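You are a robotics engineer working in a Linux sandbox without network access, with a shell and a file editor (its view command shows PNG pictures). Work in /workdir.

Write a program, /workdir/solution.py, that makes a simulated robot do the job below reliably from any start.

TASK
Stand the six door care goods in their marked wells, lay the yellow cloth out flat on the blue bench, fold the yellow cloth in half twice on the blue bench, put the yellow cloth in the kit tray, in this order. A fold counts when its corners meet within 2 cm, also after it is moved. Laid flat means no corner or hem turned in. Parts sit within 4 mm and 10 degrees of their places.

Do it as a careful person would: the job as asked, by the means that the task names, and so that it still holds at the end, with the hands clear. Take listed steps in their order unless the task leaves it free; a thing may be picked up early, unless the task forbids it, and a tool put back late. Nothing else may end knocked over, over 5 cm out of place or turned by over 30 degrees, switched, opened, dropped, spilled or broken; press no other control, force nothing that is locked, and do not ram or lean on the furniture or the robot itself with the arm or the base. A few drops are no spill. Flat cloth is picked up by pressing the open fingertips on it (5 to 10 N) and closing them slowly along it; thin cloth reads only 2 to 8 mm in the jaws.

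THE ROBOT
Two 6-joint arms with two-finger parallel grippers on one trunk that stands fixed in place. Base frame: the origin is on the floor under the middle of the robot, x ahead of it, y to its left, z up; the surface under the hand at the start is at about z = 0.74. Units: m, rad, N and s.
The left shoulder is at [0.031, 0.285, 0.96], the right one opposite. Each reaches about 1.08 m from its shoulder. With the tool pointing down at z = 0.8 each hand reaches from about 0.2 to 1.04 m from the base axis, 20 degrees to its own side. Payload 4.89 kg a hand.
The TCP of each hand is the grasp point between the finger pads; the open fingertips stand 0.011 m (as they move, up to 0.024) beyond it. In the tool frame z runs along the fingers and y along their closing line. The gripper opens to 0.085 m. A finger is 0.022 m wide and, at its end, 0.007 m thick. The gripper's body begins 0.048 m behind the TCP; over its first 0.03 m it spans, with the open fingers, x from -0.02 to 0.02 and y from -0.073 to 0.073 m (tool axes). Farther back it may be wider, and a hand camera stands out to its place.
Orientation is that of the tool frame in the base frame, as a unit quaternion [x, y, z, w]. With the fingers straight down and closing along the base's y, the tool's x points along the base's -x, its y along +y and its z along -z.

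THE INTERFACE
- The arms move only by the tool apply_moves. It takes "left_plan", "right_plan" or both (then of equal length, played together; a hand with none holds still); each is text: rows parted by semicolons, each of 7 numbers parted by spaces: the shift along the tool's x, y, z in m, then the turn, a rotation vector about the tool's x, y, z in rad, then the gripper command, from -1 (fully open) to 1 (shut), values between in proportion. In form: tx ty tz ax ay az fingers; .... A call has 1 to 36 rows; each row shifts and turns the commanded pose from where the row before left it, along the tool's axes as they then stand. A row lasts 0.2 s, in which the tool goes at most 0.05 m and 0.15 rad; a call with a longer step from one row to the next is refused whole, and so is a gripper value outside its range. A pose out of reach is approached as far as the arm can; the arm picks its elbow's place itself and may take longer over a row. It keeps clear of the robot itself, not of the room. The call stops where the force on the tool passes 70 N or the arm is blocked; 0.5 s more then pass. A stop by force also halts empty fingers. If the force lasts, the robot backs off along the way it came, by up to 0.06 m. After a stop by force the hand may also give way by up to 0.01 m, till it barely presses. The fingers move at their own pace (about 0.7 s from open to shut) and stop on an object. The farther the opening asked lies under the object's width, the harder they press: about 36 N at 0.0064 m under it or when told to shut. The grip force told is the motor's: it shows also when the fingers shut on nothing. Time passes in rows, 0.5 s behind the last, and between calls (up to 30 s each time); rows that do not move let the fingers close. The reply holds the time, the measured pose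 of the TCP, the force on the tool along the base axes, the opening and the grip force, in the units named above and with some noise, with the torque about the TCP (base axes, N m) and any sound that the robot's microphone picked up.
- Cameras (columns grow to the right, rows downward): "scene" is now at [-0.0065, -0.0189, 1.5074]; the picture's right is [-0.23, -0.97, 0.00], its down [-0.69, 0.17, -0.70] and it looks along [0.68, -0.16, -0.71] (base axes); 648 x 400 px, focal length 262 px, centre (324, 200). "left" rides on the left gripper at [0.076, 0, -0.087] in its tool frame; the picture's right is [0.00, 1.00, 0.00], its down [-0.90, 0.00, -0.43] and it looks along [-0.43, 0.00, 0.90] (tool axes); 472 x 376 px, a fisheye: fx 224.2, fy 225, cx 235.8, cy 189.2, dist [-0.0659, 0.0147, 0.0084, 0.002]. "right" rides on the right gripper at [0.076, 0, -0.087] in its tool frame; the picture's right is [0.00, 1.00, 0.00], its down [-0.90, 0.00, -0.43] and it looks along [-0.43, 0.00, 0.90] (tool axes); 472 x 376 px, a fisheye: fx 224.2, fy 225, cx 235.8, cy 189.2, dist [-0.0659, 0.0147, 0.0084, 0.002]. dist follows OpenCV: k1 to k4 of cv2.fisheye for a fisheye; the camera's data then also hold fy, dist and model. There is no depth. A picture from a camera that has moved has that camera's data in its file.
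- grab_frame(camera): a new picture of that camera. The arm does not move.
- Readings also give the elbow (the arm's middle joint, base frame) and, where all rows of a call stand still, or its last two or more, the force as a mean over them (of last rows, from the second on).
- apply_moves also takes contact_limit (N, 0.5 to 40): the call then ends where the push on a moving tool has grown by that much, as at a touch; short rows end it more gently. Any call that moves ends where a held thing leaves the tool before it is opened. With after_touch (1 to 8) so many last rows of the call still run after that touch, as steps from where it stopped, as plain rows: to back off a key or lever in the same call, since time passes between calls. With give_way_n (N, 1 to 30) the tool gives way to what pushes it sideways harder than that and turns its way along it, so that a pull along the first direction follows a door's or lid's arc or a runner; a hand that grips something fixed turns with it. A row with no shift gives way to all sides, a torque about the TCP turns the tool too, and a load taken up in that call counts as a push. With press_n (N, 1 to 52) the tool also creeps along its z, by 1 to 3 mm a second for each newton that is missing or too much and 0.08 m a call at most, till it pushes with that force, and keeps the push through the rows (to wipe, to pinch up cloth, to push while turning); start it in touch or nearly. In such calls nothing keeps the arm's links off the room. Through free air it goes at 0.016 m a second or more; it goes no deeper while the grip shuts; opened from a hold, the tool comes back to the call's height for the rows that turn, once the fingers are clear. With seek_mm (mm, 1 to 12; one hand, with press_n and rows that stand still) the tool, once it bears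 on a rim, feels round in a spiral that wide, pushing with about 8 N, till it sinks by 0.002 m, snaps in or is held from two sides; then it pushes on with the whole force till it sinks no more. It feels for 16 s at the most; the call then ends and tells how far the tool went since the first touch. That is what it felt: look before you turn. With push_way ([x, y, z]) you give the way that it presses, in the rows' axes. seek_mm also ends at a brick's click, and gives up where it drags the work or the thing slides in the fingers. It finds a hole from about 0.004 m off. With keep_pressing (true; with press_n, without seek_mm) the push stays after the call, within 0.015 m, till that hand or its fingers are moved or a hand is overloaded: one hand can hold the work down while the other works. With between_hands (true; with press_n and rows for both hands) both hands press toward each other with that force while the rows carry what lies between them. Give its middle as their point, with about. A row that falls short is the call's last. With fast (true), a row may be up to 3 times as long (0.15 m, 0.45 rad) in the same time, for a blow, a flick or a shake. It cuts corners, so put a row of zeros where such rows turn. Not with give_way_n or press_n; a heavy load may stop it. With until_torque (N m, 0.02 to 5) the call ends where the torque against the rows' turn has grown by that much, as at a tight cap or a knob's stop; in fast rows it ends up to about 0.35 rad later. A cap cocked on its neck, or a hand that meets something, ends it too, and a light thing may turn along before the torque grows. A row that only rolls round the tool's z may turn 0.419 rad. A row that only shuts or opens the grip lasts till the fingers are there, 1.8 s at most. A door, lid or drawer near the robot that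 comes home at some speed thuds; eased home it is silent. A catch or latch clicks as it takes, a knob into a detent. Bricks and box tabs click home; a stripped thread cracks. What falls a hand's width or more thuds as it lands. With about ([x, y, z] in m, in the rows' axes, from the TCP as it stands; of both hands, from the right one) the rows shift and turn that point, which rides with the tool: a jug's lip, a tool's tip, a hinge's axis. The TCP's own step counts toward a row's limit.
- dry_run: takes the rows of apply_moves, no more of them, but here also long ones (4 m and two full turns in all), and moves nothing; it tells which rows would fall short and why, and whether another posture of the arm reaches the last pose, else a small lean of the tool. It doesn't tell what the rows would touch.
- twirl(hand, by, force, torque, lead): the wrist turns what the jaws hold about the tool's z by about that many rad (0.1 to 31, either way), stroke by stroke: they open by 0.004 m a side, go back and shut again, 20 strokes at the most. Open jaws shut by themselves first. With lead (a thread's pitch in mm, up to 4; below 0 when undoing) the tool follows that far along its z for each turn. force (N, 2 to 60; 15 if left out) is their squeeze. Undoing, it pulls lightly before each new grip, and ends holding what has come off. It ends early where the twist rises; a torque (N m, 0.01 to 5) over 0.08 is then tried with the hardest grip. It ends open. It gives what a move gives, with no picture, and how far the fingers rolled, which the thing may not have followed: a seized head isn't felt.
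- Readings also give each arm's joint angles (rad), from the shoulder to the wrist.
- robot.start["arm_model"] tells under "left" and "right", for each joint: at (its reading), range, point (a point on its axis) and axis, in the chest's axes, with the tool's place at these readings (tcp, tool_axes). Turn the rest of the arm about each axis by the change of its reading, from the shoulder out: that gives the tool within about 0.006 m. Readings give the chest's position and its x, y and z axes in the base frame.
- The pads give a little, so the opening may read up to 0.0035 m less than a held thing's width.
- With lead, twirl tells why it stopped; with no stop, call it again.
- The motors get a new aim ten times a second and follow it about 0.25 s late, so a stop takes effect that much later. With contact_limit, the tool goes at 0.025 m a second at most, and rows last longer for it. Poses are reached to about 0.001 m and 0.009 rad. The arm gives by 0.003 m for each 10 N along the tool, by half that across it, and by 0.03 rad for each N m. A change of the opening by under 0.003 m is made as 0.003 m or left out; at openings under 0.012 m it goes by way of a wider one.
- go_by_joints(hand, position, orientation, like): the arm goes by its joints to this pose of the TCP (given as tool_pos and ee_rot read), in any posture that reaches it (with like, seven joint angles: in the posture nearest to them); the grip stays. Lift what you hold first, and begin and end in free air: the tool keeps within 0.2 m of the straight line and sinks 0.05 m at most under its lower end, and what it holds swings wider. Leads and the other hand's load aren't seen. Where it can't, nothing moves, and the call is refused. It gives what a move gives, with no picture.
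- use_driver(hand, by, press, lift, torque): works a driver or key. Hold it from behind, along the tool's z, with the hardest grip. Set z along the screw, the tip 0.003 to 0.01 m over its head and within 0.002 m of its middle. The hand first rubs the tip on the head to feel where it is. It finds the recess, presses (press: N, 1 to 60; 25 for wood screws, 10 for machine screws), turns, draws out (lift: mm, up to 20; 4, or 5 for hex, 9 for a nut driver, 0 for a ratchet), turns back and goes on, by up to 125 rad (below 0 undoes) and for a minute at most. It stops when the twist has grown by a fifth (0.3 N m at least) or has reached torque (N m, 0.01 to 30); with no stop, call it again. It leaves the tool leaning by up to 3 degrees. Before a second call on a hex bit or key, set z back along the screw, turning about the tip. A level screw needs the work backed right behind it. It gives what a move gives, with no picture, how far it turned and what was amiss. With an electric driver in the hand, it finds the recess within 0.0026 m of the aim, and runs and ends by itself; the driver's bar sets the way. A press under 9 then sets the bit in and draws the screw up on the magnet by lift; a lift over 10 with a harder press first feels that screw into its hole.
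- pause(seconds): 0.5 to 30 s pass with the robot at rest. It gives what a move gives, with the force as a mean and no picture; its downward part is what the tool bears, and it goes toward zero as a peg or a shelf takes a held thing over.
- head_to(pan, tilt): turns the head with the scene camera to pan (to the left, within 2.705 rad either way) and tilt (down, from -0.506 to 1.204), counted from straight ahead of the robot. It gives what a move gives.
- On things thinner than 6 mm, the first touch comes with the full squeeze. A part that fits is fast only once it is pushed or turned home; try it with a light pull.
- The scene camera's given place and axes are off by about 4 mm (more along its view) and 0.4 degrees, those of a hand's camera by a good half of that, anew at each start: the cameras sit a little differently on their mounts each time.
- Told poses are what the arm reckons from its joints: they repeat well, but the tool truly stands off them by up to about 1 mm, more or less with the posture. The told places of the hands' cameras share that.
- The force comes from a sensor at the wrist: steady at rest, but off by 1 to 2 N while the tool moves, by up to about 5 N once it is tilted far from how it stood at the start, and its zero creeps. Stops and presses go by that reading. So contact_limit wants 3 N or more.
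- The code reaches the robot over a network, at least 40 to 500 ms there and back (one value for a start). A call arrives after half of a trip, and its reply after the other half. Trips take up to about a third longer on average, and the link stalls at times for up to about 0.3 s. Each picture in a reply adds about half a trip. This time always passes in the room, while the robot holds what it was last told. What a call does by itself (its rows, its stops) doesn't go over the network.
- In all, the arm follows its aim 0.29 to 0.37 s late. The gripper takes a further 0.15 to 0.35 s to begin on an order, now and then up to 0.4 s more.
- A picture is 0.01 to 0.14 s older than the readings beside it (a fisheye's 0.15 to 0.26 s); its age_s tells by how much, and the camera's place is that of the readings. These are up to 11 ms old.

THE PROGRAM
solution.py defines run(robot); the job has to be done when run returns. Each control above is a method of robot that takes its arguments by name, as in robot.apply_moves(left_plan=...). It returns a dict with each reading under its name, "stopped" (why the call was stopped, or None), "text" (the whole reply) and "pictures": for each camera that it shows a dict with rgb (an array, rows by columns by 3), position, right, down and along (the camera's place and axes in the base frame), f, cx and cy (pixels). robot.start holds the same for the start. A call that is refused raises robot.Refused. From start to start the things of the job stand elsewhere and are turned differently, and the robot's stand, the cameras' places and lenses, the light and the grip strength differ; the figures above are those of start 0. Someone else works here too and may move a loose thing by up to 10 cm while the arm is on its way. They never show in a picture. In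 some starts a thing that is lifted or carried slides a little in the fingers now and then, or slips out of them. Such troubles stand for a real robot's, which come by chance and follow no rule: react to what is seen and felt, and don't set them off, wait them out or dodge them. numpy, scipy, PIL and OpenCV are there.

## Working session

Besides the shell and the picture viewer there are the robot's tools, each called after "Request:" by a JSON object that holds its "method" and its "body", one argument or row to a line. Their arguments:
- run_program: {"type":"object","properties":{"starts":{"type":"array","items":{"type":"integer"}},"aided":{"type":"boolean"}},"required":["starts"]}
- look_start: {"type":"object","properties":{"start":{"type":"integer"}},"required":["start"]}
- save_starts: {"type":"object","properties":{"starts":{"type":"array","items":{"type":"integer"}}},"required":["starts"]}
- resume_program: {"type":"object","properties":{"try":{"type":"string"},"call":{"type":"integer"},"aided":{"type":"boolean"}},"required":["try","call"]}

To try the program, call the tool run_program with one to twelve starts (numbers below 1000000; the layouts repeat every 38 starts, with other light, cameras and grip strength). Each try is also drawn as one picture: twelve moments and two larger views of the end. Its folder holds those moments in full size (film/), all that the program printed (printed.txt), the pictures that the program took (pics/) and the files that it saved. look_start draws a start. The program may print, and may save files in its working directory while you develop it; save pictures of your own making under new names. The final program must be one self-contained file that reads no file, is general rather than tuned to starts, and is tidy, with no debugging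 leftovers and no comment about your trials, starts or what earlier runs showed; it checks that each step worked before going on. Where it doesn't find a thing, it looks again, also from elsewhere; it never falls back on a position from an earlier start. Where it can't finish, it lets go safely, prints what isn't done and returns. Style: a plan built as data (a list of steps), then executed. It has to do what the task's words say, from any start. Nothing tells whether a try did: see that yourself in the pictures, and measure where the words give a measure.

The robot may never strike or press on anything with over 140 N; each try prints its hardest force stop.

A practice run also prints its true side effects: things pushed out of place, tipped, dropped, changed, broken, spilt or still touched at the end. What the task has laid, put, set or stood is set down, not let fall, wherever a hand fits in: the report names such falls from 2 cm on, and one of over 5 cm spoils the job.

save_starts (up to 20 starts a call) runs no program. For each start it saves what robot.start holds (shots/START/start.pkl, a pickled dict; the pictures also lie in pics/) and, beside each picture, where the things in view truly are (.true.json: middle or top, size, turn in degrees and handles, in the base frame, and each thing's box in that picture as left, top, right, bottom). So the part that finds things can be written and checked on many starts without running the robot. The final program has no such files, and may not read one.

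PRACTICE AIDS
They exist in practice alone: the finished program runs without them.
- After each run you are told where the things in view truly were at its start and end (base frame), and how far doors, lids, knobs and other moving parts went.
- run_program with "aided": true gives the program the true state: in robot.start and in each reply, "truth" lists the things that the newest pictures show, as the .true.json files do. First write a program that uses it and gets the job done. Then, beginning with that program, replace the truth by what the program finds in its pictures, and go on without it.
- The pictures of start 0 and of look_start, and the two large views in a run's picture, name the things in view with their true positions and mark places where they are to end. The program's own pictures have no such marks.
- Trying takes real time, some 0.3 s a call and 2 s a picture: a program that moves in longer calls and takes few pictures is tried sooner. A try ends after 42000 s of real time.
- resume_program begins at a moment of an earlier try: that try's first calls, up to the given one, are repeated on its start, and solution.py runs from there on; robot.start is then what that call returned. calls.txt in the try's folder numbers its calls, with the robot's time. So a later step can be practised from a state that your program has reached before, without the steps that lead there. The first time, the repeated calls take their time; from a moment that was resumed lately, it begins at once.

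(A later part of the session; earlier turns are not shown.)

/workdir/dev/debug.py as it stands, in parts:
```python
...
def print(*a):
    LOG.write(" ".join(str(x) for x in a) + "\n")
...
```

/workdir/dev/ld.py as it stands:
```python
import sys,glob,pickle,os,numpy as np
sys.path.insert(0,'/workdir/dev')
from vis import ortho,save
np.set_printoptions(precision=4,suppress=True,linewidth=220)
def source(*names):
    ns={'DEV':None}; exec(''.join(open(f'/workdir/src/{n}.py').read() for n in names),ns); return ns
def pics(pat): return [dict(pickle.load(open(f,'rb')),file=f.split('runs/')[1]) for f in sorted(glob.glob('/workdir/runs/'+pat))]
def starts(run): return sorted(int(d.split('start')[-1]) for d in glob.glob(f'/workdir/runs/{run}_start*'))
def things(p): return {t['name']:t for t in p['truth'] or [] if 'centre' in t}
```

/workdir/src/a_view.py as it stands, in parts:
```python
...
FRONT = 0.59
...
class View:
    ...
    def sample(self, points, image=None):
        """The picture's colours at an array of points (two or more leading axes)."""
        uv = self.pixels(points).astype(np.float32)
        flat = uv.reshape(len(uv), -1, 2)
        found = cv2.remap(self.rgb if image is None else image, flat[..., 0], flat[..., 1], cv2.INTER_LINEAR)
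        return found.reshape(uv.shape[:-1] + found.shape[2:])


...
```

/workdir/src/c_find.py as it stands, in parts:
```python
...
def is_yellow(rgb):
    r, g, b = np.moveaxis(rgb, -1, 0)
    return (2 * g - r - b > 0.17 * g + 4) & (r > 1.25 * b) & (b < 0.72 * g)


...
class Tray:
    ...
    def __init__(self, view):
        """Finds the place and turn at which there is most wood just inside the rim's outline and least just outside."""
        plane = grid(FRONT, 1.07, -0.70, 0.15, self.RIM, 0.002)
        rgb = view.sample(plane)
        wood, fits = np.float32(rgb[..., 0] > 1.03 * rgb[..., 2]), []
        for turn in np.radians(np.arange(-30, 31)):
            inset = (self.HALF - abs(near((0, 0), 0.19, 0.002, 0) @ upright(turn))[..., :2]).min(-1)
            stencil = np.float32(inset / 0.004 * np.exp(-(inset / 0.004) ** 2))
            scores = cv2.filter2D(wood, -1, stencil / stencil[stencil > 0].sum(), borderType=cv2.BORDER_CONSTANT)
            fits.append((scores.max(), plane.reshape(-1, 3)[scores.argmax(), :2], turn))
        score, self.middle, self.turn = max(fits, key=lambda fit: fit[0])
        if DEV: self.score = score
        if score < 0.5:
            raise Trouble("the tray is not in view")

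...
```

```bash
cd /workdir; cat src/e_cloth.py
```

```text
CLOTH_SIDE = 0.292
FOLDED = {"wide": (0.5, 1), "long": (1, 0.5), "quarter": (0.5, 0.5)}    # depth and width, in sides
SIDEWAYS = 1.15     # the lean at which the jaws take an edge
OVER_THE_EDGE = (0.565, 0.33, 0), (0.565, 0.20, 0), (0.70, 0.08, 0)


class Outline:
    """The cloth's silhouette on a level plane."""
    STEP = 0.001

    def __init__(self, view, z, window=(0.53, 1.09, -0.66, 0.40), least=0.004, beside=None):
        points = grid(*window, z, self.STEP)
        rgb = cv2.GaussianBlur(view.sample(points), (0, 0), 1.0)
        yellow = is_yellow(rgb) | (view.sample(points, view.pale_yellow) > 0.5)
        if beside:
            yellow &= ~ndimage.binary_dilation(beside.ground(points) > BENCH, iterations=15)
        labels, count = ndimage.label(ndimage.binary_closing(ndimage.binary_opening(yellow, iterations=2), iterations=4))
        if not count:
            raise Trouble("the cloth is not in view")
        core = labels == 1 + np.argmax(np.bincount(labels.ravel())[1:])
        inner, outer = ndimage.binary_erosion(core, iterations=3), ~ndimage.binary_dilation(core, iterations=8)
        tint = rgb @ [0.5, 0.5, -1]
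        halfway = sum(tint[tuple(ndimage.distance_transform_edt(~zone, return_distances=False, return_indices=True))]
                      for zone in (inner, outer)) / 2
        mask = ndimage.binary_fill_holes(ndimage.binary_dilation(inner, iterations=8, mask=tint > halfway))
        self.inside = points[mask][:, :2]
        self.area = len(self.inside) * self.STEP ** 2 / CLOTH_SIDE ** 2
        if self.area < least:
            raise Trouble("the cloth is not in view")
        self.middle = self.inside.mean(0)
        rim = max(cv2.findContours(mask.astype(np.uint8), cv2.RETR_EXTERNAL, cv2.CHAIN_APPROX_NONE)[0], key=len)[:, 0]
        self.rim = points[rim[:, 1], rim[:, 0], :2]
        self.fit_sides()

    def fit_sides(self):
        """Corners run near left, far left, far right, near right; side k goes from corner k to the next."""
        self.tips = np.array([self.rim[np.argmax(self.rim @ way)] for way in ((-1, 1), (1, 1), (1, -1), (-1, -1))])
        lines, self.waves = [], []
        for k in range(4):
            a, b = self.tips[k], self.tips[(k + 1) % 4]
            along = (self.rim - a) @ (b - a) / max((b - a) @ (b - a), 1e-9)
            out = across(unit(b - a + 1e-9))
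            edge = self.rim[(abs(along - 0.5) < 0.42) & ((self.rim - self.middle) @ out > 0)]
            edge = edge if len(edge) > 5 else np.array([a, b])
            line = cv2.fitLine(np.float32(edge * 1000), cv2.DIST_HUBER, 2, 0.01, 0.01).ravel().astype(float)
            normal = across(line[:2])
            lines.append((normal, normal @ line[2:] / 1000))
            self.waves.append(np.abs(edge @ normal - lines[-1][1]).max())
        self.corners = np.array([np.linalg.lstsq([lines[k - 1][0], lines[k][0]], [lines[k - 1][1], lines[k][1]], rcond=None)[0]
                                 for k in range(4)])
        self.lengths = np.linalg.norm(np.roll(self.corners, -1, 0) - self.corners, axis=1)
        self.blunt = np.array([np.linalg.norm(self.rim - c, axis=1).min() for c in self.corners])

    def shape(self, slack=1.0):
        if self.area > 1 - 0.015 * slack and self.lengths.min() > CLOTH_SIDE - 0.008 * slack and self.blunt.max() < 0.015:
            return "flat"
        for name, sides in FOLDED.items():
            if np.allclose(self.lengths / CLOTH_SIDE, 2 * sides, atol=0.1) and self.blunt.max() < 0.02 and max(self.waves) < 0.015:
                return name
        return "loose"

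    def is_heap(self):
        return self.area < 0.42 or np.linalg.norm(self.tips[0] - self.tips[3]) < 0.15

    def has_side_turned_in(self):
        return self.lengths[[0, 2]].min() > CLOTH_SIDE - 0.025 and self.lengths[[1, 3]].max() < CLOTH_SIDE - 0.015

    def near_corners(self):
        """Left and right. A flat cloth's are placed by its whole square, a sharp one by its sides, a ragged one by its tip."""
        if self.shape(1.5) == "flat":
            a, b, c, d = self.corners
            half = unit(a + b - c - d + across(b + c - a - d)) * CLOTH_SIDE / 2
            return [self.corners.mean(0) + across(half) + s * half for s in (1, -1)]
        return [self.corners[k] if np.linalg.norm(self.corners[k] - self.tips[k]) < 0.006 else self.tips[k] for k in (0, 3)]

    def pinch_spots(self, pleated, deeper):
        """Left and right: inside the tips of a heap's near end, or on the outermost pleats of one that has been drawn."""
        back, outward, inward, inset = (0.12, 3, 1, 0.028) if pleated else (0.05, 1, 0.5, 0.021)
        end = self.inside[self.inside[:, 0] < self.inside[:, 0].min() + 0.06].mean(0)
        way = unit(end - self.middle - 0.01 * X[:2])
        rim = self.rim[self.rim @ way > (self.rim @ way).max() - back]
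        return [rim[np.argmax(rim @ (way + outward * side))] - (inset + deeper) * unit(way + inward * side)
                for side in (-across(way), across(way))]


def find_cloth(view, z, tray):
    """The cloth beside the tray, or else in it."""
    try:
        return Outline(view, z, least=0.08, beside=tray)
    except Trouble:
        return Outline(view, z, least=0.08)


def on_bench(spots, margin):
    return np.maximum(spots, (FRONT + margin, -np.inf))


def check_grip(rig, layers=1):
    if min(rig.width(h) for h in HANDS) < (0.0006 if layers == 1 else 0.0017):
        raise Trouble("a hand has missed the cloth or a layer of it")


class Pair:
    """Both hands side by side. xy is the middle between the fingertips, span runs from there to the left ones.

    height counts from the bench, lean points the fingers ahead, splay leans each wrist away from the other,
    turn swings the whole pair to the left, and alike puts both cameras on the left instead of outside.
    """

    def __init__(self, rig, left, right, **state):
        self.rig = rig
        self.bite = 0.0     # how far from the hem's edge the fingertips hold it
        span = (np.asarray(left) - right) / 2
        self.state = dict(xy=np.asarray(left) - span, span=span, height=0.13, lean=0.0, splay=(0.0, 0.0),
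                          turn=0.0, alike=False, gap=0.0) | state

    @staticmethod
    def pose(hand, xy, span, height, lean, splay, turn, alike, gap):
        line = at(heading(np.clip(np.arctan2(span[1], span[0]), 1.15, np.pi - 1.15) + turn))
        out = SIDE[hand] * line
        tilt = Rot.from_rotvec(-lean * line) * Rot.from_rotvec(np.cross(Z, out) * splay[hand == "right"])
        camera = line if alike else out
        R = tilt.as_matrix() @ np.column_stack([camera, np.cross(camera, Z), -Z])
        tips = at(xy, BENCH + height) + SIDE[hand] * Rot.from_euler("z", turn).apply(at(span))
        return tips - R[:, 2] * tip_reach(gap), R, gap

    def go(self, *stations, **options):
        ways = {h: [] for h in HANDS}
        for station in stations:
            self.state.update(station)
            for h in HANDS:
                ways[h].append(self.pose(h, **self.state))
        return self.rig.move(ways, **options)

    def follow(self, y, *stations, **options):
        """Stations given as (x, height, lean)."""
        self.go(*[dict(xy=(x, y), height=height, lean=lean) for x, height, lean in stations], **options)

    def set_gap(self, gap):
        self.rig.set_gap(HANDS, gap)
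        self.state["gap"] = gap

    def squared(self, slack=0.001):
        """The span that the hands have now, turned along y."""
        left, right = (p + R[:, 2] * tip_reach(0) for p, R in (self.rig.pose(h) for h in HANDS))
        return Y[:2] * (np.linalg.norm((left - right)[:2]) / 2 - slack)

    def pinch(self):
        """Presses the open fingertips on the cloth and closes them slowly."""
        self.go(dict(height=0.05), dict(height=0.01))
        self.rig.hold_still(HANDS, 4, press_n=7)
        self.rig.hold_still(HANDS, 4, gap=0.0, press_n=7)
        self.state["gap"] = 0.0
        for hand in HANDS:
            if self.rig.now[hand + "_grasp_force"] < 12:
                self.rig.set_gap([hand], self.rig.width(hand) + 0.004)
                self.rig.set_gap([hand], 0.0)
        check_grip(self.rig)

    def drag(self, left, right):
        """Presses the shut fingertips on the cloth and slides them to these places."""
        self.go(dict(gap=0.0), dict(height=0.03))
        self.go(dict(height=0.002), speed=0.1)
        self.rig.hold_still(HANDS, 3, press_n=4)
        self.rig.move({h: [(self.rig.aim[h][0] + at(goal - self.state["xy"] - SIDE[h] * self.state["span"]),)]
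                       for h, goal in zip(HANDS, (left, right))}, speed=0.06, press_n=4)
        self.go(dict(xy=(left + right) / 2, span=(left - right) / 2, height=0.05))

    def scoop(self, overhang):
        """Lifts the hem that droops over the bench's edge with the lower fingers, on an arc, and shuts the jaws on it."""
        y, face = self.state["xy"][1], FRONT - 0.0025 - 0.011 * np.sin(max(self.state["splay"]))

        def lower_tip(back, height, gap=0.06):
            return dict(xy=(face - back + gap / 2 * np.cos(SIDEWAYS), y), height=height + gap / 2 * np.sin(SIDEWAYS),
                        gap=gap, lean=SIDEWAYS)

        self.go(dict(xy=(FRONT - 0.03, y), height=0.13, lean=0.5, gap=0.06), lower_tip(0.045, 0.05), lower_tip(0.045, -0.034))
        for back in (0.0035, 0.007, 0.009):
            arc = max(back, min(overhang - 0.01, 0.008))
            self.go(lower_tip(0.02, -0.034), lower_tip(0, -0.034), speed=0.1)
            self.go(lower_tip(0, -0.02), lower_tip(arc, -0.006), lower_tip(arc, 0), lower_tip(back, 0.004), speed=0.05)
            self.go(lower_tip(back, 0.004, 0.014), rows=7)
            self.set_gap(0.0)
            if max(self.rig.width(h) for h in HANDS) < 0.0065 or back > 0.008:
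                break
            self.set_gap(0.06)
        self.bite = self.state["xy"][0] - FRONT + overhang - 0.002

    def stretch(self):
        """Pulls the held edge taut."""
        self.go(dict(span=(CLOTH_SIDE / 2 + 0.04) * Y[:2]), contact_limit=3)
        check_grip(self.rig)
        span = self.squared(0.003)
        self.state.update(span=span, splay=(0, 0) if span[1] > 0.1 else (0.25, 0.25))

    def loosen(self, gap):
        self.set_gap(max(gap, *(self.rig.width(h) + 0.008 for h in HANDS)))

    def slide_off(self, gap, outward):
        """Opens a little and slides the hands apart, off the cloth, so that their pulls on it cancel."""
        self.loosen(gap)
        self.go(dict(span=self.state["span"] + outward * Y[:2], height=self.state["height"] + 0.007), speed=0.06)

    def withdraw(self, gap=0.04):
        """Draws the fingers back along their length, opens them to this gap and lifts them."""
        self.rig.move({h: [(self.rig.aim[h][0] - 0.05 * self.rig.aim[h][1][:, 2],)] for h in HANDS}, speed=0.12)
        self.set_gap(gap)
        self.rig.move({h: [(self.rig.aim[h][0] + 0.05 * Z,)] for h in HANDS})


def lies_in_tray(job):
    return np.linalg.norm(job.cloth.middle - job.tray.point(*Tray.BAY)[:2]) < 0.035


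def survey(job, x=0.76, y=LANE, top=0.001, height=0.29):
    """Looks at the cloth from above this place, or from where it turns out to be, and notes its shape."""
    rig = job.rig
    for elsewhere in (LANE - 0.24, LANE + 0.08, LANE):
        rig.move({"left": [(np.array([0.60, LANE + 0.27, 0.96]), upright(-np.pi / 2), 0.05)],
                  "right": [(np.array([x, y, BENCH + height]), upright(np.pi / 2), OPEN)]})
        view = rig.look("right")
        with suppress(Trouble):
            job.cloth = find_cloth(view, BENCH + top, job.tray)
            if DEV: show(job.cloth)
            elsewhere = min(job.cloth.middle[1], LANE + 0.08)
            if abs(elsewhere - y) < 0.11:
                job.shape = job.shape if lies_in_tray(job) else job.cloth.shape(1 if job.attempt < 2 else 1.5)
                return job.cloth
        y = elsewhere
    raise Trouble("the cloth is not in view")


def expect(job, shape):
    if job.shape != shape:
        raise Trouble(f"the cloth lies {job.shape}, not {shape}")


def pinch_and_draw(pair):
    """Pinches the cloth, pulls the pinches apart and draws the cloth over the bench's front edge."""
    pair.pinch()
    pair.go(dict(height=0.08), dict(xy=(0.68, LANE), height=0.33, span=pair.squared()), dict(turn=0.0))
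    pair.stretch()
    pair.follow(LANE, *OVER_THE_EDGE, (0.87, 0.04, 0.15), (0.87, 0.02, 0.15), speed=0.2)
    pair.loosen(0.03)
    pair.withdraw(OPEN)


def open_heap(job):
    """Takes a heap at two places near its end, with room left between the fingers."""
    above = np.clip(job.cloth.middle + [-0.04, 0.04], (0.62, -0.3), (0.82, 0.0))
    spots = survey(job, *above, top=0.012, height=0.24).pinch_spots(job.pleated, 0.007 * (job.attempt % 3))
    pair = Pair(job.rig, *on_bench(spots, 0.03), splay=(0.35, 0.35), gap=0.045)
    span = np.maximum(pair.state["span"], (-np.inf, 0.023))
    pair.go(dict(span=span + 0.07 * Y[:2]), dict(span=span))
    pinch_and_draw(pair)
    job.pleated = True


def draw_by_side(job):
    """Takes the cloth by its right side, so that hems turned in at the sides come to lie near and far."""
    far, front = job.cloth.corners[2:]
    line = unit(front - far)
    spots = front - 0.022 * line - 0.028 * across(line), far + 0.022 * line - 0.028 * across(line)
    pair = Pair(job.rig, *spots, splay=(0.15, 0.0), turn=np.pi / 2, alike=True, gap=0.045)
    pair.state["span"] = -across(pair.state["span"])
    pair.go(dict(xy=(0.72, LANE), height=0.2, turn=0.0), dict(xy=np.mean(spots, 0), height=0.13, turn=np.pi / 2))
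    pinch_and_draw(pair)


def lane_for(half):
    """Where a cloth of this half width is worked on."""
    return LANE + max(0, CLOTH_SIDE / 2 - half) / 2


def take_near_edge(job, overhang, layers=1, alike=False):
    """Drags the near edge out over the bench's front edge and takes it there by its ends."""
    left, right = job.cloth.near_corners()
    overhang += 0.003 * (job.attempt % 3)
    half, line = np.linalg.norm(left - right) / 2, unit(left - right)
    inward, splay = -across(line) * (overhang + 0.016), 0.22 * (half < 0.105)
    pair = Pair(job.rig, *on_bench([left + inward - 0.018 * line, right + inward + 0.018 * line], 0.01), splay=(splay, splay))
    y = np.clip(pair.state["xy"][1], lane_for(half) - 0.015, lane_for(half) + 0.015)
    pair.drag(*[np.array([FRONT + 0.014, y + s * (half - 0.018)]) for s in (1, -1)])
    if DEV: DEV("gdrag")
    pair.state.update(span=(half - 0.015) * Y[:2], alike=alike)
    pair.scoop(overhang)
    if DEV: print("BITE", pair.bite, pair.state["xy"][0]); DEV("gbit")
    check_grip(job.rig, layers)
    return pair


def hang(pair, y):
    pair.follow(y, (0.60, 0.09, 0.9), (0.70, 0.33, 0.0))
    check_grip(pair.rig)


def draw_out(job):
    """Hangs the cloth by its near corners and draws it back on to the bench over the front edge."""
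    pair = take_near_edge(job, 0.014)
    hang(pair, LANE)
    if pair.state["span"][1] < CLOTH_SIDE / 2 - 0.018:
        pair.stretch()
    pair.follow(LANE, *OVER_THE_EDGE, (0.855, 0.07, 0.0), (0.875, 0.03, 0.05), speed=0.18)
    check_grip(job.rig)
    pair.loosen(0.016)
    pair.follow(LANE, (0.908, 0.018, 0.25), speed=0.08)
    pair.go(dict(gap=0.04, height=0.04), dict(xy=(0.86, LANE), height=0.12))


def close_corners(job):
    """Looks at the near corners from straight above. Gives where they begin and how much the blunter one lacks."""
    left, right = job.cloth.near_corners()
    Pair(job.rig, left - 0.035 * Y[:2], right + 0.035 * Y[:2], height=0.11, gap=0.05).go({})
    ends, lacks = [], []
    for hand, k, (x, y) in zip(HANDS, (0, 3), (left, right)):
        window = x - 0.03, x + 0.075, *sorted((y + 0.03 * SIDE[hand], y - 0.075 * SIDE[hand]))
        part = Outline(job.rig.look(hand), BENCH + 0.001, window)
        ends.append(part.corners[k] + part.blunt[k] * unit(job.cloth.middle - part.corners[k]))
        lacks.append(part.blunt[k])
    if DEV: print("CLOSE", np.round(ends, 4).tolist(), np.round(lacks, 4))
    return ends, max(lacks)


def smooth_corners(job, ends):
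    """Strokes the near corners outward, just clear of the cloth; a rise on the way turns a flap up and over."""
    def inside(distance, height):
        left, right = (end + distance * unit(job.cloth.middle - end) for end in ends)
        return dict(xy=(left + right) / 2, span=(left - right) / 2, height=height)

    pair = Pair(job.rig, *ends)
    pair.go(inside(0.035, 0.08), inside(0.035, 0.03))
    pair.go(inside(0.035, 0.006), speed=0.05)
    pair.go(inside(0.018, 0.006), inside(0.01, 0.009), inside(0, 0.006), inside(-0.012, 0.003), speed=0.02)
    pair.go(inside(-0.012, 0.08))


def lies_flat(job):
    """Looks at the cloth, then closely at its near corners, and smooths them where they curl. A corner that
    two more draws have not opened is left as it is."""
    survey(job)
    if job.shape != "flat":
        return False
    if DEV: tag("close")
    ends, lack = close_corners(job)
    if lack > 0.005:
        smooth_corners(job, ends)
        if DEV: tag("smoothed")
        survey(job)
        ends, lack = close_corners(job)
    if max(lack, *job.cloth.blunt[1:3]) > 0.007:
        job.redraws += 1
        print("a corner of the cloth is turned in")
        return job.shape == "flat" and job.redraws > 2
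    return job.shape == "flat"


def spread(job):
    """Works on the cloth as its outline calls for, till it lies flat."""
    for _ in range(3):
        if lies_flat(job):
            return
        if DEV: tag("g")
        (open_heap if job.cloth.is_heap() else draw_by_side if job.cloth.has_side_turned_in() else draw_out)(job)
        if DEV: tag("r")
    if not lies_flat(job):
        raise Trouble("the cloth does not lie flat yet")


def fold_over(pair):
    """Draws the hanging cloth just on to the bench, then lays the held hem back on the other one."""
    rig, span, hem = pair.rig, pair.state["span"][1], FRONT + 0.014
    y = lane_for(span + 0.015)
    hang(pair, y)
    pair.follow(y, *OVER_THE_EDGE, (hem + 0.2, 0.055, 0), speed=0.18)
    pair.follow(y, (hem + CLOTH_SIDE - pair.bite - 0.015, 0.05, 0), speed=0.1)
    pair.follow(y, (hem + 0.216, 0.10, 0.2), (hem + 0.146, 0.12, 0.45), (hem + 0.05, 0.06, 1.05), speed=0.12)
    check_grip(rig)
    below = []
    for hand, corner in zip(HANDS, (0, 3)):
        due = tip = np.array([hem, y + SIDE[hand] * (span + 0.015)])
        with suppress(Trouble):
            tip = Outline(rig.look(hand), BENCH, (hem - 0.03, hem + 0.08, due[1] - 0.05, due[1] + 0.05)).tips[corner]
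        if DEV: print("BELOW", tip, "due", due)
        below.append(due + np.clip(tip - due, -0.025, 0.025))
    goal = np.mean(below, 0) + pair.bite * X[:2]
    pair.go(dict(xy=goal + [0.015, 0], height=0.032, lean=1.1, span=unit(below[0] - below[1]) * span),
            dict(xy=goal, height=0.021), speed=0.08)
    pair.loosen(0.012)
    pair.withdraw()
    pair.go(dict(xy=(0.6, LANE), height=0.18, span=0.14 * Y[:2], lean=0.0, splay=(0, 0)))


def first_fold(job):
    if DEV: tag("gf1")
    fold_over(take_near_edge(job, 0.017))
    if DEV: tag("fold1")
    survey(job, 0.66, top=0.003)
    expect(job, "wide")


def turn_lengthwise(job):
    """Lifts the once folded cloth by its paired corners and lays it down with a short side along the front edge."""
    if DEV: tag("gturn")
    pair = take_near_edge(job, 0.017, layers=2, alike=True)
    x, y = FRONT + pair.state["span"][1] + 0.02, LANE - 0.016
    pair.follow(pair.state["xy"][1], (0.60, 0.07, 0.9), (0.68, 0.18, 0.45), speed=0.18)
    pair.go(*[dict(xy=(x, y + 0.05 * k), turn=k * np.pi / 6) for k in (1, 2, 3)])
    check_grip(job.rig)
    pair.go(*[dict(xy=(x, y + back), height=height, lean=lean)
              for back, height, lean in ((0.15, 0.14, 0.45), (0.11, 0.115, 0.45), (0.05, 0.065, 0.5), (0, 0.018, 0.6))], speed=0.12)
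    check_grip(job.rig)
    pair.slide_off(0.014, 0.03)
    pair.go(dict(xy=(x, y - 0.012), height=0.045, lean=0.2), speed=0.08)
    pair.go(dict(xy=(x, y + 0.02), height=0.14, gap=0.04, span=0.145 * Y[:2]), dict(xy=(0.68, LANE), height=0.18, turn=0.0, lean=0.0))
    if DEV: tag("fold1t")
    survey(job, 0.66, top=0.003)
    expect(job, "long")


def second_fold(job):
    if DEV: tag("gf2")
    fold_over(take_near_edge(job, 0.018, layers=2))
    if DEV: tag("fold2")
    survey(job, 0.61, LANE + 0.04, top=0.004, height=0.2)
    expect(job, "quarter")


def stow(job):
    """Lifts the folded cloth by its corners and lays it in the tray's bay, the crease first."""
    if lies_in_tray(job):
        return
    if DEV: tag("gstow")
    pair = take_near_edge(job, 0.021, layers=4)
    pair.follow(pair.state["xy"][1], (0.60, 0.07, 0.9), (0.68, 0.2, 0.8), speed=0.15)
    x, y, _ = job.tray.point(*Tray.BAY)
    pair.follow(y, (x + 0.02, 0.2, 0.8), (x + 0.1, 0.18, 0.8), speed=0.15)
    check_grip(job.rig)
    pair.follow(y, (x + 0.1, 0.15, 0.8), (x + 0.06, 0.115, 0.7), (x - 0.005, 0.06, 0.6), (x - 0.055, 0.022, 0.6), speed=0.12)
    pair.slide_off(0.016, 0.027)
    if DEV: DEV("gslid")
    pair.withdraw()
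    pair.go(dict(xy=(0.66, y + 0.13), height=0.18, span=0.12 * Y[:2], lean=0.3, splay=(0.1, 0)))
    if DEV: tag("end")
    survey(job, x, y, top=0.016, height=0.2)
    if not lies_in_tray(job):
        raise Trouble("the cloth does not lie in the tray")


def regain_cloth(job):
    """After a mishap: a cloth that hangs is drawn on to the bench, and a folded one that overhangs is dragged back."""
    rig, was_loose = job.rig, job.shape == "loose"
    tips = [p + R[:, 2] * tip_reach(rig.gap[h]) for h in HANDS for p, R in [rig.pose(h)]]
    pair = Pair(rig, tips[0][:2], tips[1][:2], splay=(0.3, 0.3), alike=attitude(rig.pose("right")[1])[2] < np.pi / 4)
    if any(rig.gap[h] == 0 and rig.width(h) > 0.0006 and tip[2] > BENCH + 0.08 for h, tip in zip(HANDS, tips)):
        pair.go(dict(xy=(0.70, LANE), height=0.33, span=np.clip(pair.squared(), 0, 0.14)))
        pair.follow(LANE, *OVER_THE_EDGE, (0.87, 0.02, 0.15))
    if min(rig.aim[h][0][2] for h in HANDS) < BENCH + 0.15:
        with suppress(Trouble):
            pair.loosen(0.03)
            pair.withdraw()
    cloth = survey(job, 0.7)
    if not was_loose and cloth.inside[:, 0].min() < FRONT - 0.004 and cloth.tips[1:3, 0].max() < 0.895:
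        if DEV: tag("gback")
        spots = cloth.tips[1:3] - [[0.025, 0.02], [0.025, -0.02]]
        splay = 0.22 * (spots[0, 1] - spots[1, 1] < 0.18)
        Pair(rig, *spots, splay=(splay, splay)).drag(*(spots + 0.036 * X[:2]))
        survey(job, 0.7)
```

```bash
cd /workdir; cat src/f_plan.py dev/debug.py; cat dev/bright.py
```

```text
@dataclass(frozen=True)
class Step:
    name: str
    act: object
    recover: object = None  # what makes ready for another try
    tries: int = 3
    needs: str = None       # the cloth's shape that the step starts from


PLAN = [
    Step("find the tray's wells", find_wells),
    Step("find the goods", find_goods),
    *[Step(f"stand good {number} of 6 in its well", stand_next_good, regain_good, 8) for number in range(1, 7)],
    Step("slide the tray aside", make_room, let_go_of_tray, needs="loose"),
    Step("lay the cloth out flat", spread, regain_cloth, 7),
    Step("fold the cloth in half", first_fold, regain_cloth, 4, "flat"),
    Step("turn the cloth lengthwise", turn_lengthwise, regain_cloth, 4, "wide"),
    Step("fold the cloth in half again", second_fold, regain_cloth, 4, "long"),
    Step("slide the tray back", put_tray_back, let_go_of_tray, needs="quarter"),
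    Step("put the cloth in the tray", stow, regain_cloth, 4, "quarter"),
]


def perform(job, step):
    """Tries a step till it is done or the cloth no longer lies as it needs. False where the tries run out."""
    for job.attempt in range(step.tries):
        try:
            if DEV: tag(step.act.__name__.split("_")[-1])
            if job.attempt and step.recover:
                step.recover(job)
            if step.needs in (None, job.shape):
                step.act(job)
            return True
        except Trouble as trouble:
            print(f"{step.name}: {trouble}")
    with suppress(Trouble):
        if step.recover:
            step.recover(job)
    return False


def run(robot):
    job, number, needs = Job(robot), 0, [step.needs for step in PLAN]
    for _ in range(len(PLAN) + 12):
        if number == len(PLAN) or not perform(job, PLAN[number]):
            break
        number = number + 1 if needs[number] in (None, job.shape) else needs.index(job.shape)
    if number < len(PLAN):
        print("Not done:", "; ".join(step.name for step in PLAN[number:]))
    for hand in HANDS:
        with suppress(Trouble):
            job.rig.rise(hand, TRAVEL)


# ---- debugging layer ----
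import pickle, time, traceback
LOG = open("log.txt", "w", buffering=1)
def print(*a):
    LOG.write(" ".join(str(x) for x in a) + "\n")
np.set_printoptions(precision=4, suppress=True, linewidth=200)
TAG = ["look"]; COUNT = [0]; TRUTH = [None]; KNOWN = {}
_play = Rig.play
def play(self, tracks, options):
    t = time.time()
    try:
        return _play(self, tracks, options)
    finally:
        extra = {k: v for k, v in self.now.items() if ("reach" in k or k == "stopped" or "sound" in k or "heard" in k) and v}
        print(f"  t={self.now['t']:.1f}", *[f"{h[0]} {self.pose(h)[0]} e{np.linalg.norm(self.pose(h)[0] - tracks[h][-1][0]) * 1000:.1f} w={self.width(h):.4f} g={self.now[h + '_grasp_force']} F={self.now[h + '_force']}" for h in tracks], options or "", str(extra)[:260] if extra else "", f"({time.time() - t:.0f}s)")
Rig.play = play
_look = Rig.look
class Tap:
    def __init__(self, robot): self.robot = robot
    def __getattr__(self, k): return getattr(self.robot, k)
    def grab_frame(self, camera):
        r = self.robot.grab_frame(camera=camera)
        TRUTH[0] = r.get("truth"); COUNT[0] += 1
        pickle.dump(dict(r["pictures"][camera], truth=TRUTH[0], mount=RIG[0].mount[camera], now={k: v for k, v in RIG[0].now.items() if k not in ("pictures", "arm_model")}), open(f"d{COUNT[0]:03d}_{TAG[0]}_{camera}.pkl", "wb"))
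        for c in TRUTH[0] or []:
            if "centre" in c:
                old = KNOWN.get(c["name"]); KNOWN[c["name"]] = c
                if c["name"] != "yellow cloth" and (old is None or np.linalg.norm(np.subtract(old["centre"], c["centre"])) > 0.0015 or old["tilt"] != c["tilt"]):
                    print("THING", TAG[0], c["name"], c["centre"], "yaw", c["yaw"], "tilt", c["tilt"])
            if c["name"] == "yellow cloth":
                print("CLOTH", TAG[0], c["own_corners"], c["top_z"], c["lies_open"])
        return r
RIG = [None]
_init = Rig.__init__
def init(self, robot):
    RIG[0] = self
    _init(self, Tap(robot)); self.mount['scene'] = np.zeros(6)
    for h in HANDS:
        w = self.now[h + "_grip_width"]
        self.gap[h] = OPEN if w > 0.08 else 0.0 if w < 0.01 else w
Rig.__init__ = init
def tag(t):
    TAG[0] = t
    print("==", t)
def slide(rig, y0, y1):
    R = upright(np.pi / 2)
    rig.move({"right": [(np.array([0.6635, y0, 0.87]), R, 0.03), (np.array([0.6635, y0, 0.777]),)]})
    rig.set_gap(["right"], 0.0)
    rig.move({"right": [(np.array([0.6635, y1, 0.777]),)]}, speed=0.06)
    rig.set_gap(["right"], 0.03)
    rig.move({"right": [(np.array([0.6635, y1, 0.87]),)]})
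def DEV(t):
    old = TAG[0]; TAG[0] = t
    for cam in DEVCAMS: RIG[0].look(cam)
    TAG[0] = old
DEVCAMS = ["right"]
def show(c):
    print("OUTLINE area", round(c.area, 3), "len", c.lengths, "blunt", c.blunt, "waves", np.array(c.waves), "corners", np.round(c.corners, 3).tolist())
    return c
_perform = perform
def perform(job, step):
    done = _perform(job, step)
    if not done and step.act is stand_next_good:
        print("GIVEUP", job.good.name); job.waiting.remove(job.good); return True
    return done
if "run" in globals():
    _run = run
    def run(robot):
        try:
            _run(robot)
            tag("final"); RIG[0].look("scene"); print("END t", RIG[0].now["t"])
        except Exception:
            print(traceback.format_exc())
ALWAYS = False
import sys; sys.path.insert(0,'/workdir/dev')
from ld import *
import cv2
# bright.py level [what] : finders on pictures whose bench green is brought to this level
n=source('a_view','b_rig','c_find','d_goods','e_cloth'); n['DEV']=1; View,Tr=n['View'],n['Trouble']; level=float(sys.argv[1]); what=sys.argv[2:]
def expose(p,g): return dict(p,rgb=np.clip(p['rgb'][...,:3]*g,0,255).astype(np.uint8))
def gain(P):
    L=[]
    for p in P:
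        v=View(p); b=v.sample(n['grid'](.62,1.06,-.62,.46,.74,.01),p['rgb'][...,:3].astype(np.float32)).reshape(-1,3); b=b[(b[:,2]>1.08*b[:,0])&(b[:,2]>60)]; L.append(np.median(b,0)[1])
    return level/np.median(L) if level else 1
for run,s in [('027',s) for s in (40,44,46,47,49,53,57)]+[('024',21)]:
    P=pics(f'{run}_start{s}/d*_right.pkl'); g=gain(P[::4]); out=[]
    V=lambda p:View(expose(p,g),p['mount'])
    if 'tray' in what:
        W=[p for p in P if '_wells_' in p['file']]
        for p in [W[0]]+[p for p in P if '_room_' in p['file'] or '_back_' in p['file']]:
            try: t=n['Tray'](V(p)); out.append('T%.0f,%.0f %.0f %.2f'%(*1000*(t.middle-things(p)['kit tray']['centre'][:2]),np.degrees(t.turn),t.score))
            except Tr: out.append('T-')
        t=n['Tray'](View(W[0])); views=[V(p) for p in W[:4]]; ref=[View(p) for p in W[:4]]; E=[]
        for v,r in zip(views,ref):
            for good,w in zip(n['GOODS'],t.WELLS):
                a,b=n['find_well'](v,good,t.point(*w)),n['find_well'](r,good,t.point(*w)); E.append(np.nan if a is None or b is None else np.linalg.norm(a-b)*1000)
        E=np.array(E); out.append(f'wells {np.isfinite(E).sum()} {np.isfinite(E[12:18]).sum()} max {np.nanmax(E):.1f}')
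        marks=[n['near'](n['find_well'](ref[2],good,t.point(*w))-.0275*n['X'],.002,.0005,t.BLOCK) for good,w in zip(n['GOODS'][:4],t.WELLS)]
        out.append(''.join(k.name[:2] for k in n['sticks_by_colour']([np.median(views[2].sample(m),(0,1)) for m in marks])))
    if 'hover' in what:
        for p in P:
            for good in n['GOODS']:
                if f"_{good.name.split()[0]}_" in p['file'] and good.name in things(p):
                    c=np.array(things(p)[good.name]['centre']); tcp=np.array(p['now']['right_tool_pos'])
                    if abs(tcp[2]-.85)<.003 and np.linalg.norm(tcp[:2]-c[:2])<.01:
                        a,b=(n['pinpoint'](v,good,n['at'](c,.74)) for v in (V(p),View(p,p['mount']))); out.append(good.name[:2]+('-' if a is None else '%.1f'%(1000*np.linalg.norm(a-b))))
    if 'cloth' in what:
        for tag,z in (('spread',.741),('r',.741),('fold1',.743),('fold1t',.743),('fold2',.744),('end',.756)):
            Q=[p for p in P if f'_{tag}_' in p['file']]
            for p in Q[:1] if tag=='spread' else Q[-1:]:
                try: T=n['Tray'].__new__(n['Tray']); T.turn=0; T.middle=np.array([.795,-.33 if tag=='end' else -.43]); a,b=n['find_cloth'](V(p),z,T),n['find_cloth'](View(p,p['mount']),z,T); out.append(f"{a.shape()} {a.area-b.area:+.2f} {1000*np.abs(a.tips-b.tips).max():.0f}")
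                except Tr: out.append(tag+'-')
    print(s,round(g,2),' | '.join(out),flush=True)
```

```bash
cd /workdir; export OMP_NUM_THREADS=1; python - <<'E'
import re
p='src/e_cloth.py'; s=open(p).read()
s=s.replace("yellow = is_yellow(rgb) | (view.sample(points, view.pale_yellow) > 0.5)","yellow = is_yellow(rgb) | (view.sample(points, view.pale_yellow) > 0.5) & (points[..., 0] > FRONT + 0.004)")
open(p,'w').write(s)
E
(time python dev/bright.py 245 cloth) 2>&1 & (time python dev/bright.py 0 cloth) > /tmp/b0.txt 2>&1; wait; cat /tmp/b0.txt
```

```text
40 1.75 loose +0.01 5 | flat +0.01 4 | wide +0.00 2 | long +0.01 3 | quarter +0.00 2 | loose +0.09 25
44 1.57 loose +0.01 5 | flat -0.01 3 | wide +0.00 3 | long -0.00 3 | quarter -0.00 2 | loose +0.11 27
46 1.8 loose -0.00 3 | flat -0.00 4 | wide -0.00 3 | long +0.00 2 | quarter -0.01 3 | loose +0.08 29
47 1.81 loose +0.02 7 | flat +0.00 2 | wide +0.00 1 | long +0.00 2 | quarter -0.00 2 | loose +0.07 27
49 1.69 loose +0.01 2 | flat +0.01 2 | wide +0.00 2 | long +0.00 4 | quarter +0.00 2 | loose +0.19 90
53 1.58 loose +0.01 5 | flat +0.01 3 | wide -0.00 2 | long -0.00 3 | quarter -0.01 3 | loose +0.07 22
57 1.42 loose +0.01 5 | flat +0.00 2 | loose -0.01 2 | long -0.00 5 | loose -0.09 43 | loose +0.07 21
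21 1.44 loose +0.00 5 | flat -0.01 2 | wide -0.01 2

real	0m40.964s
user	0m38.744s
sys	0m1.533s
40 1 loose +0.00 0 | flat +0.00 0 | wide +0.00 0 | long +0.00 0 | quarter +0.00 0 | quarter +0.00 0
44 1 loose +0.00 0 | flat +0.00 0 | wide +0.00 0 | long +0.00 0 | quarter +0.00 0 | quarter +0.00 0
46 1 loose +0.00 0 | flat +0.00 0 | wide +0.00 0 | long +0.00 0 | quarter +0.00 0 | quarter +0.00 0
47 1 loose +0.00 0 | flat +0.00 0 | wide +0.00 0 | long +0.00 0 | quarter +0.00 0 | quarter +0.00 0
49 1 loose +0.00 0 | flat +0.00 0 | wide +0.00 0 | long +0.00 0 | quarter +0.00 0 | quarter +0.00 0
53 1 loose +0.00 0 | flat +0.00 0 | wide +0.00 0 | long +0.00 0 | quarter +0.00 0 | quarter +0.00 0
57 1 loose +0.00 0 | flat +0.00 0 | wide +0.00 0 | long +0.00 0 | quarter +0.00 0 | quarter +0.00 0
21 1 loose +0.00 0 | flat +0.00 0 | wide +0.00 0

real	0m41.532s
user	0m39.247s
sys	0m1.776s
```

```bash
cd /workdir; export OMP_NUM_THREADS=1; sed -i 's/if score < 0.5:/if score < 0.05:/' src/c_find.py; (time python dev/bright.py 245 tray) 2>&1 & (time python dev/bright.py 215 tray) > /tmp/b0.txt 2>&1; wait; cat /tmp/b0.txt
```

```text
40 1.75 T1,4 -1 0.58 | T3,2 0 0.60 | T-1,1 0 0.62 | T-1,1 0 0.77 | T6,5 -1 0.53 | wells 24 6 max 0.1 | whberebr
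44 1.57 T-7,2 -1 0.47 | T7,4 0 0.46 | T7,4 0 0.45 | T7,2 -1 0.47 | T6,2 -1 0.50 | wells 24 6 max 0.2 | whberebr
46 1.8 T141,-258 0 0.48 | T7,2 -1 0.53 | T8,2 -1 0.52 | T8,4 -1 0.49 | T7,2 -1 0.55 | wells 24 6 max 0.2 | whberebr
47 1.81 T3,2 -1 0.55 | T5,2 0 0.55 | T5,2 -1 0.52 | T5,2 -1 0.49 | T5,3 -1 0.54 | wells 24 6 max 0.2 | whberebr
49 1.69 T5,0 -1 0.54 | T5,2 0 0.56 | T1,2 1 0.62 | T1,2 1 0.63 | T5,2 0 0.57 | wells 24 6 max 0.3 | whberebr
53 1.58 T-1,0 0 0.54 | T-1,1 1 0.72 | T2,2 0 0.56 | T2,2 0 0.55 | T1,1 -1 0.60 | wells 24 6 max 0.3 | whberebr
57 1.42 T-5,-2 1 0.62 | T141,-258 0 0.48 | T4,-5 -1 0.43 | T-2,-3 2 0.53 | T-2,-3 1 0.56 | wells 24 6 max 0.1 | whberebr
21 1.44 T-9,6 -2 0.42 | T7,6 0 0.47 | T7,-5 1 0.44 | wells 24 6 max 0.1 | whberebr

real	0m34.668s
user	0m34.059s
sys	0m0.414s
40 1.53 T-5,2 0 0.80 | T-1,2 0 0.82 | T-1,1 0 0.80 | T-1,1 0 0.84 | T2,3 -1 0.64 | wells 24 6 max 0.2 | whberebr
44 1.38 T-1,0 1 0.70 | T5,0 0 0.55 | T-1,-2 2 0.53 | T1,-2 1 0.65 | T2,0 -1 0.64 | wells 24 6 max 0.2 | whberebr
46 1.58 T9,-2 -1 0.48 | T7,2 -1 0.55 | T6,2 -1 0.53 | T6,2 -1 0.51 | T5,2 -1 0.58 | wells 24 6 max 0.1 | whberebr
47 1.58 T-3,2 1 0.62 | T-1,0 0 0.74 | T-1,0 0 0.70 | T3,0 -1 0.57 | T3,1 -1 0.64 | wells 24 6 max 0.1 | whberebr
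49 1.48 T-7,0 -1 0.59 | T-1,2 0 0.70 | T1,2 1 0.68 | T1,2 1 0.70 | T1,0 0 0.66 | wells 24 6 max 0.1 | whberebr
53 1.39 T-5,-2 1 0.67 | T-3,-1 1 0.83 | T-2,0 0 0.74 | T-2,0 1 0.76 | T-3,-1 0 0.75 | wells 24 6 max 0.1 | whberebr
57 1.25 T-3,-2 1 0.77 | T-1,-2 1 0.57 | T-2,-3 1 0.54 | T-2,-1 1 0.64 | T-2,-1 0 0.66 | wells 24 6 max 0.1 | whberebr
21 1.26 T5,4 -1 0.52 | T3,2 1 0.57 | T7,5 0 0.46 | wells 24 6 max 0.1 | whberebr

real	0m33.942s
user	0m33.174s
sys	0m0.380s
```

```bash
cd /workdir; export OMP_NUM_THREADS=1; sed -i 's/borderType=cv2.BORDER_CONSTANT/borderType=cv2.BORDER_REPLICATE/' src/c_find.py; (time python dev/bright.py 245 tray) 2>&1 & cat > /tmp/fp.py <<'E'
import sys; sys.path.insert(0,'/workdir/dev')
from ld import *
n=source('a_view','b_rig','c_find','d_goods','e_cloth'); n['DEV']=1
for s in (40,46,57):
    P=pics(f'027_start{s}/d*_goods_left.pkl')+pics(f'027_start{s}/d*_r_right.pkl')[:2]+pics(f'027_start{s}/d*_fold2_right.pkl')
    for p in P:
        try:
            t=n['Tray'](n['View'](p)); print(s,p['file'][-22:],t.middle,round(t.score,2))
        except n['Trouble']: print(s,'none')
E
python /tmp/fp.py > /tmp/b0.txt 2>&1; wait; cat /tmp/b0.txt
```

```text
40 1.75 T1,4 -1 0.58 | T3,2 0 0.60 | T-1,1 0 0.62 | T-1,1 0 0.77 | T6,5 -1 0.53 | wells 24 6 max 0.1 | whberebr
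44 1.57 T-7,2 -1 0.47 | T7,4 0 0.46 | T7,4 0 0.45 | T7,2 -1 0.47 | T6,2 -1 0.50 | wells 24 6 max 0.2 | whberebr
46 1.8 T-7,0 -2 0.48 | T7,2 -1 0.53 | T8,2 -1 0.52 | T8,4 -1 0.49 | T7,2 -1 0.55 | wells 24 6 max 0.2 | whberebr
47 1.81 T3,2 -1 0.55 | T5,2 0 0.55 | T5,2 -1 0.52 | T5,2 -1 0.49 | T5,3 -1 0.54 | wells 24 6 max 0.2 | whberebr
49 1.69 T5,0 -1 0.54 | T5,2 0 0.56 | T1,2 1 0.62 | T1,2 1 0.63 | T5,2 0 0.57 | wells 24 6 max 0.3 | whberebr
53 1.58 T-1,0 0 0.54 | T-1,1 1 0.72 | T2,2 0 0.56 | T2,2 0 0.55 | T1,1 -1 0.60 | wells 24 6 max 0.3 | whberebr
57 1.42 T-5,-2 1 0.62 | T5,-4 -1 0.43 | T4,-5 -1 0.43 | T-2,-3 2 0.53 | T-2,-3 1 0.56 | wells 24 6 max 0.1 | whberebr
21 1.44 T-9,6 -2 0.42 | T7,6 0 0.47 | T7,-5 1 0.44 | wells 24 6 max 0.1 | whberebr

real	0m33.083s
user	0m32.586s
sys	0m0.279s
40 40/d005_goods_left.pkl [ 0.794 -0.294] 0.48
40 40/d006_goods_left.pkl [ 0.794 -0.296] 0.57
40 40/d007_goods_left.pkl [0.762 0.05 ] 0.17
40 40/d008_goods_left.pkl [0.874 0.148] 0.14
40 40/d009_goods_left.pkl [ 0.792 -0.276] 0.34
40 40/d010_goods_left.pkl [ 0.898 -0.544] 0.19
40 art40/d055_r_right.pkl [ 0.764 -0.1  ] 0.34
40 art40/d058_r_right.pkl [ 0.756 -0.07 ] 0.52
40 0/d071_fold2_right.pkl [ 0.608 -0.122] 0.31
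46 46/d005_goods_left.pkl [0.908 0.03 ] 0.17
46 46/d006_goods_left.pkl [ 0.79  -0.302] 0.51
46 46/d007_goods_left.pkl [ 0.79  -0.292] 0.45
46 46/d008_goods_left.pkl [ 1.07 -0.52] 0.22
46 46/d009_goods_left.pkl [ 0.788 -0.282] 0.3
46 46/d010_goods_left.pkl [0.864 0.148] 0.15
46 art46/d075_r_right.pkl [ 0.84  -0.072] 0.36
46 art46/d078_r_right.pkl [ 0.756 -0.118] 0.63
46 6/d091_fold2_right.pkl [ 0.612 -0.12 ] 0.25
57 57/d005_goods_left.pkl [0.906 0.032] 0.18
57 57/d006_goods_left.pkl [ 0.79  -0.306] 0.58
57 57/d007_goods_left.pkl [ 0.792 -0.296] 0.44
57 57/d008_goods_left.pkl [ 1.046 -0.576] 0.16
57 57/d009_goods_left.pkl [ 0.79 -0.29] 0.34
57 57/d010_goods_left.pkl [0.832 0.148] 0.14
57 art57/d051_r_right.pkl [ 0.796 -0.42 ] 0.3
57 art57/d054_r_right.pkl [ 0.748 -0.068] 0.52
57 7/d067_fold2_right.pkl [ 0.61  -0.122] 0.31
```

```bash
cd /workdir; export OMP_NUM_THREADS=1; sed -i 's/wood, fits = np.float32(rgb\[..., 0\] > 1.03 \* rgb\[..., 2\]), \[\]/wood, fits = np.float32((rgb[..., 0] > 1.03 * rgb[..., 2]) \& ~is_yellow(rgb)), []/' src/c_find.py; grep -n "wood, fits" src/c_find.py; (python dev/bright.py 245 tray; python dev/bright.py 0 tray) 2>&1 & (python /tmp/fp.py | grep -v goods; python dev/bright.py 215 tray) > /tmp/b0.txt 2>&1; wait; cat /tmp/b0.txt
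```

```text
148:        wood, fits = np.float32((rgb[..., 0] > 1.03 * rgb[..., 2]) & ~is_yellow(rgb)), []
40 1.75 T1,4 -1 0.55 | T3,2 0 0.57 | T-1,1 0 0.58 | T-1,1 0 0.68 | T6,5 -1 0.52 | wells 24 6 max 0.1 | whberebr
44 1.57 T-7,2 -1 0.46 | T7,-4 1 0.44 | T7,2 0 0.43 | T7,2 -1 0.46 | T6,0 -1 0.49 | wells 24 6 max 0.2 | whberebr
46 1.8 T9,0 -1 0.45 | T7,2 -1 0.47 | T8,2 -1 0.46 | T8,2 -1 0.45 | T7,2 -1 0.50 | wells 24 6 max 0.2 | whberebr
47 1.81 T3,2 -1 0.54 | T5,2 0 0.52 | T5,2 -1 0.51 | T5,2 -1 0.48 | T5,3 -1 0.52 | wells 24 6 max 0.2 | whberebr
49 1.69 T5,0 -1 0.51 | T5,2 0 0.53 | T1,2 1 0.57 | T1,2 1 0.59 | T5,2 -1 0.55 | wells 24 6 max 0.3 | whberebr
53 1.58 T-1,0 0 0.50 | T-1,-1 1 0.67 | T2,2 0 0.53 | T2,2 0 0.51 | T1,1 0 0.55 | wells 24 6 max 0.3 | whberebr
57 1.42 T-3,-2 1 0.60 | T5,-4 -1 0.42 | T4,-5 -1 0.41 | T-2,-3 1 0.51 | T-2,-3 1 0.55 | wells 24 6 max 0.1 | whberebr
21 1.44 T-9,6 -2 0.42 | T7,6 0 0.47 | T7,-5 1 0.44 | wells 24 6 max 0.1 | whberebr
40 1 T-5,2 0 0.87 | T-1,2 0 0.81 | T-1,1 0 0.86 | T-1,1 0 0.84 | T0,1 0 0.83 | wells 24 6 max 0.0 | whberebr
44 1 T-1,0 0 0.86 | T1,0 0 0.79 | T1,0 1 0.79 | T1,0 1 0.81 | T0,0 0 0.76 | wells 24 6 max 0.0 | whberebr
46 1 T1,-2 0 0.71 | T1,0 0 0.79 | T2,0 0 0.79 | T2,0 0 0.80 | T1,0 0 0.81 | wells 24 6 max 0.0 | whberebr
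47 1 T-3,0 0 0.90 | T-1,0 1 0.82 | T-1,0 0 0.84 | T-1,0 0 0.84 | T-1,1 0 0.80 | wells 24 6 max 0.0 | whberebr
49 1 T-3,-2 0 0.80 | T-1,0 0 0.81 | T-1,0 0 0.82 | T-1,0 0 0.82 | T1,0 0 0.78 | wells 24 6 max 0.0 | whberebr
53 1 T-7,-2 0 0.90 | T-3,-1 1 0.83 | T-2,0 1 0.82 | T-2,0 1 0.82 | T-1,-1 0 0.81 | wells 24 6 max 0.0 | whberebr
57 1 T-3,-2 1 0.77 | T-1,0 1 0.63 | T-2,-1 1 0.64 | T0,-1 1 0.69 | T2,-1 -1 0.67 | wells 24 6 max 0.0 | whberebr
21 1 T-1,2 0 0.74 | T1,0 0 0.77 | T1,1 1 0.75 | wells 24 6 max 0.0 | whberebr
40 art40/d055_r_right.pkl [ 0.792 -0.418] 0.31
40 art40/d058_r_right.pkl [ 0.792 -0.418] 0.31
40 0/d071_fold2_right.pkl [ 0.972 -0.012] 0.18
46 art46/d075_r_right.pkl [ 0.792 -0.416] 0.29
46 art46/d078_r_right.pkl [ 0.792 -0.416] 0.29
46 6/d091_fold2_right.pkl [ 0.61  -0.134] 0.13
57 art57/d051_r_right.pkl [ 0.796 -0.42 ] 0.3
57 art57/d054_r_right.pkl [ 0.796 -0.42 ] 0.3
57 7/d067_fold2_right.pkl [ 0.612 -0.12 ] 0.22
40 1.53 T-3,2 0 0.72 | T-1,2 0 0.74 | T-1,1 0 0.80 | T-1,1 0 0.84 | T0,3 0 0.58 | wells 24 6 max 0.2 | whberebr
44 1.38 T-1,0 1 0.68 | T5,0 0 0.54 | T-1,-2 2 0.52 | T1,-2 1 0.64 | T2,0 -1 0.63 | wells 24 6 max 0.2 | whberebr
46 1.58 T9,-2 -1 0.47 | T7,2 -1 0.54 | T6,2 -1 0.52 | T6,2 -1 0.50 | T5,2 -1 0.57 | wells 24 6 max 0.1 | whberebr
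47 1.58 T-3,2 1 0.58 | T-1,0 0 0.71 | T-1,0 0 0.65 | T3,2 -1 0.54 | T3,1 -1 0.60 | wells 24 6 max 0.1 | whberebr
49 1.48 T-3,0 0 0.55 | T-1,2 0 0.65 | T1,2 1 0.68 | T1,2 1 0.70 | T1,0 0 0.62 | wells 24 6 max 0.1 | whberebr
53 1.39 T-5,0 0 0.62 | T-3,-1 1 0.83 | T-2,0 0 0.70 | T-2,0 1 0.72 | T-3,-1 0 0.71 | wells 24 6 max 0.1 | whberebr
57 1.25 T-3,-2 1 0.77 | T-1,-2 1 0.56 | T-2,-3 1 0.53 | T-2,-1 1 0.63 | T-2,-1 0 0.66 | wells 24 6 max 0.1 | whberebr
21 1.26 T5,4 -1 0.52 | T3,2 1 0.57 | T7,5 0 0.46 | wells 24 6 max 0.1 | whberebr
```

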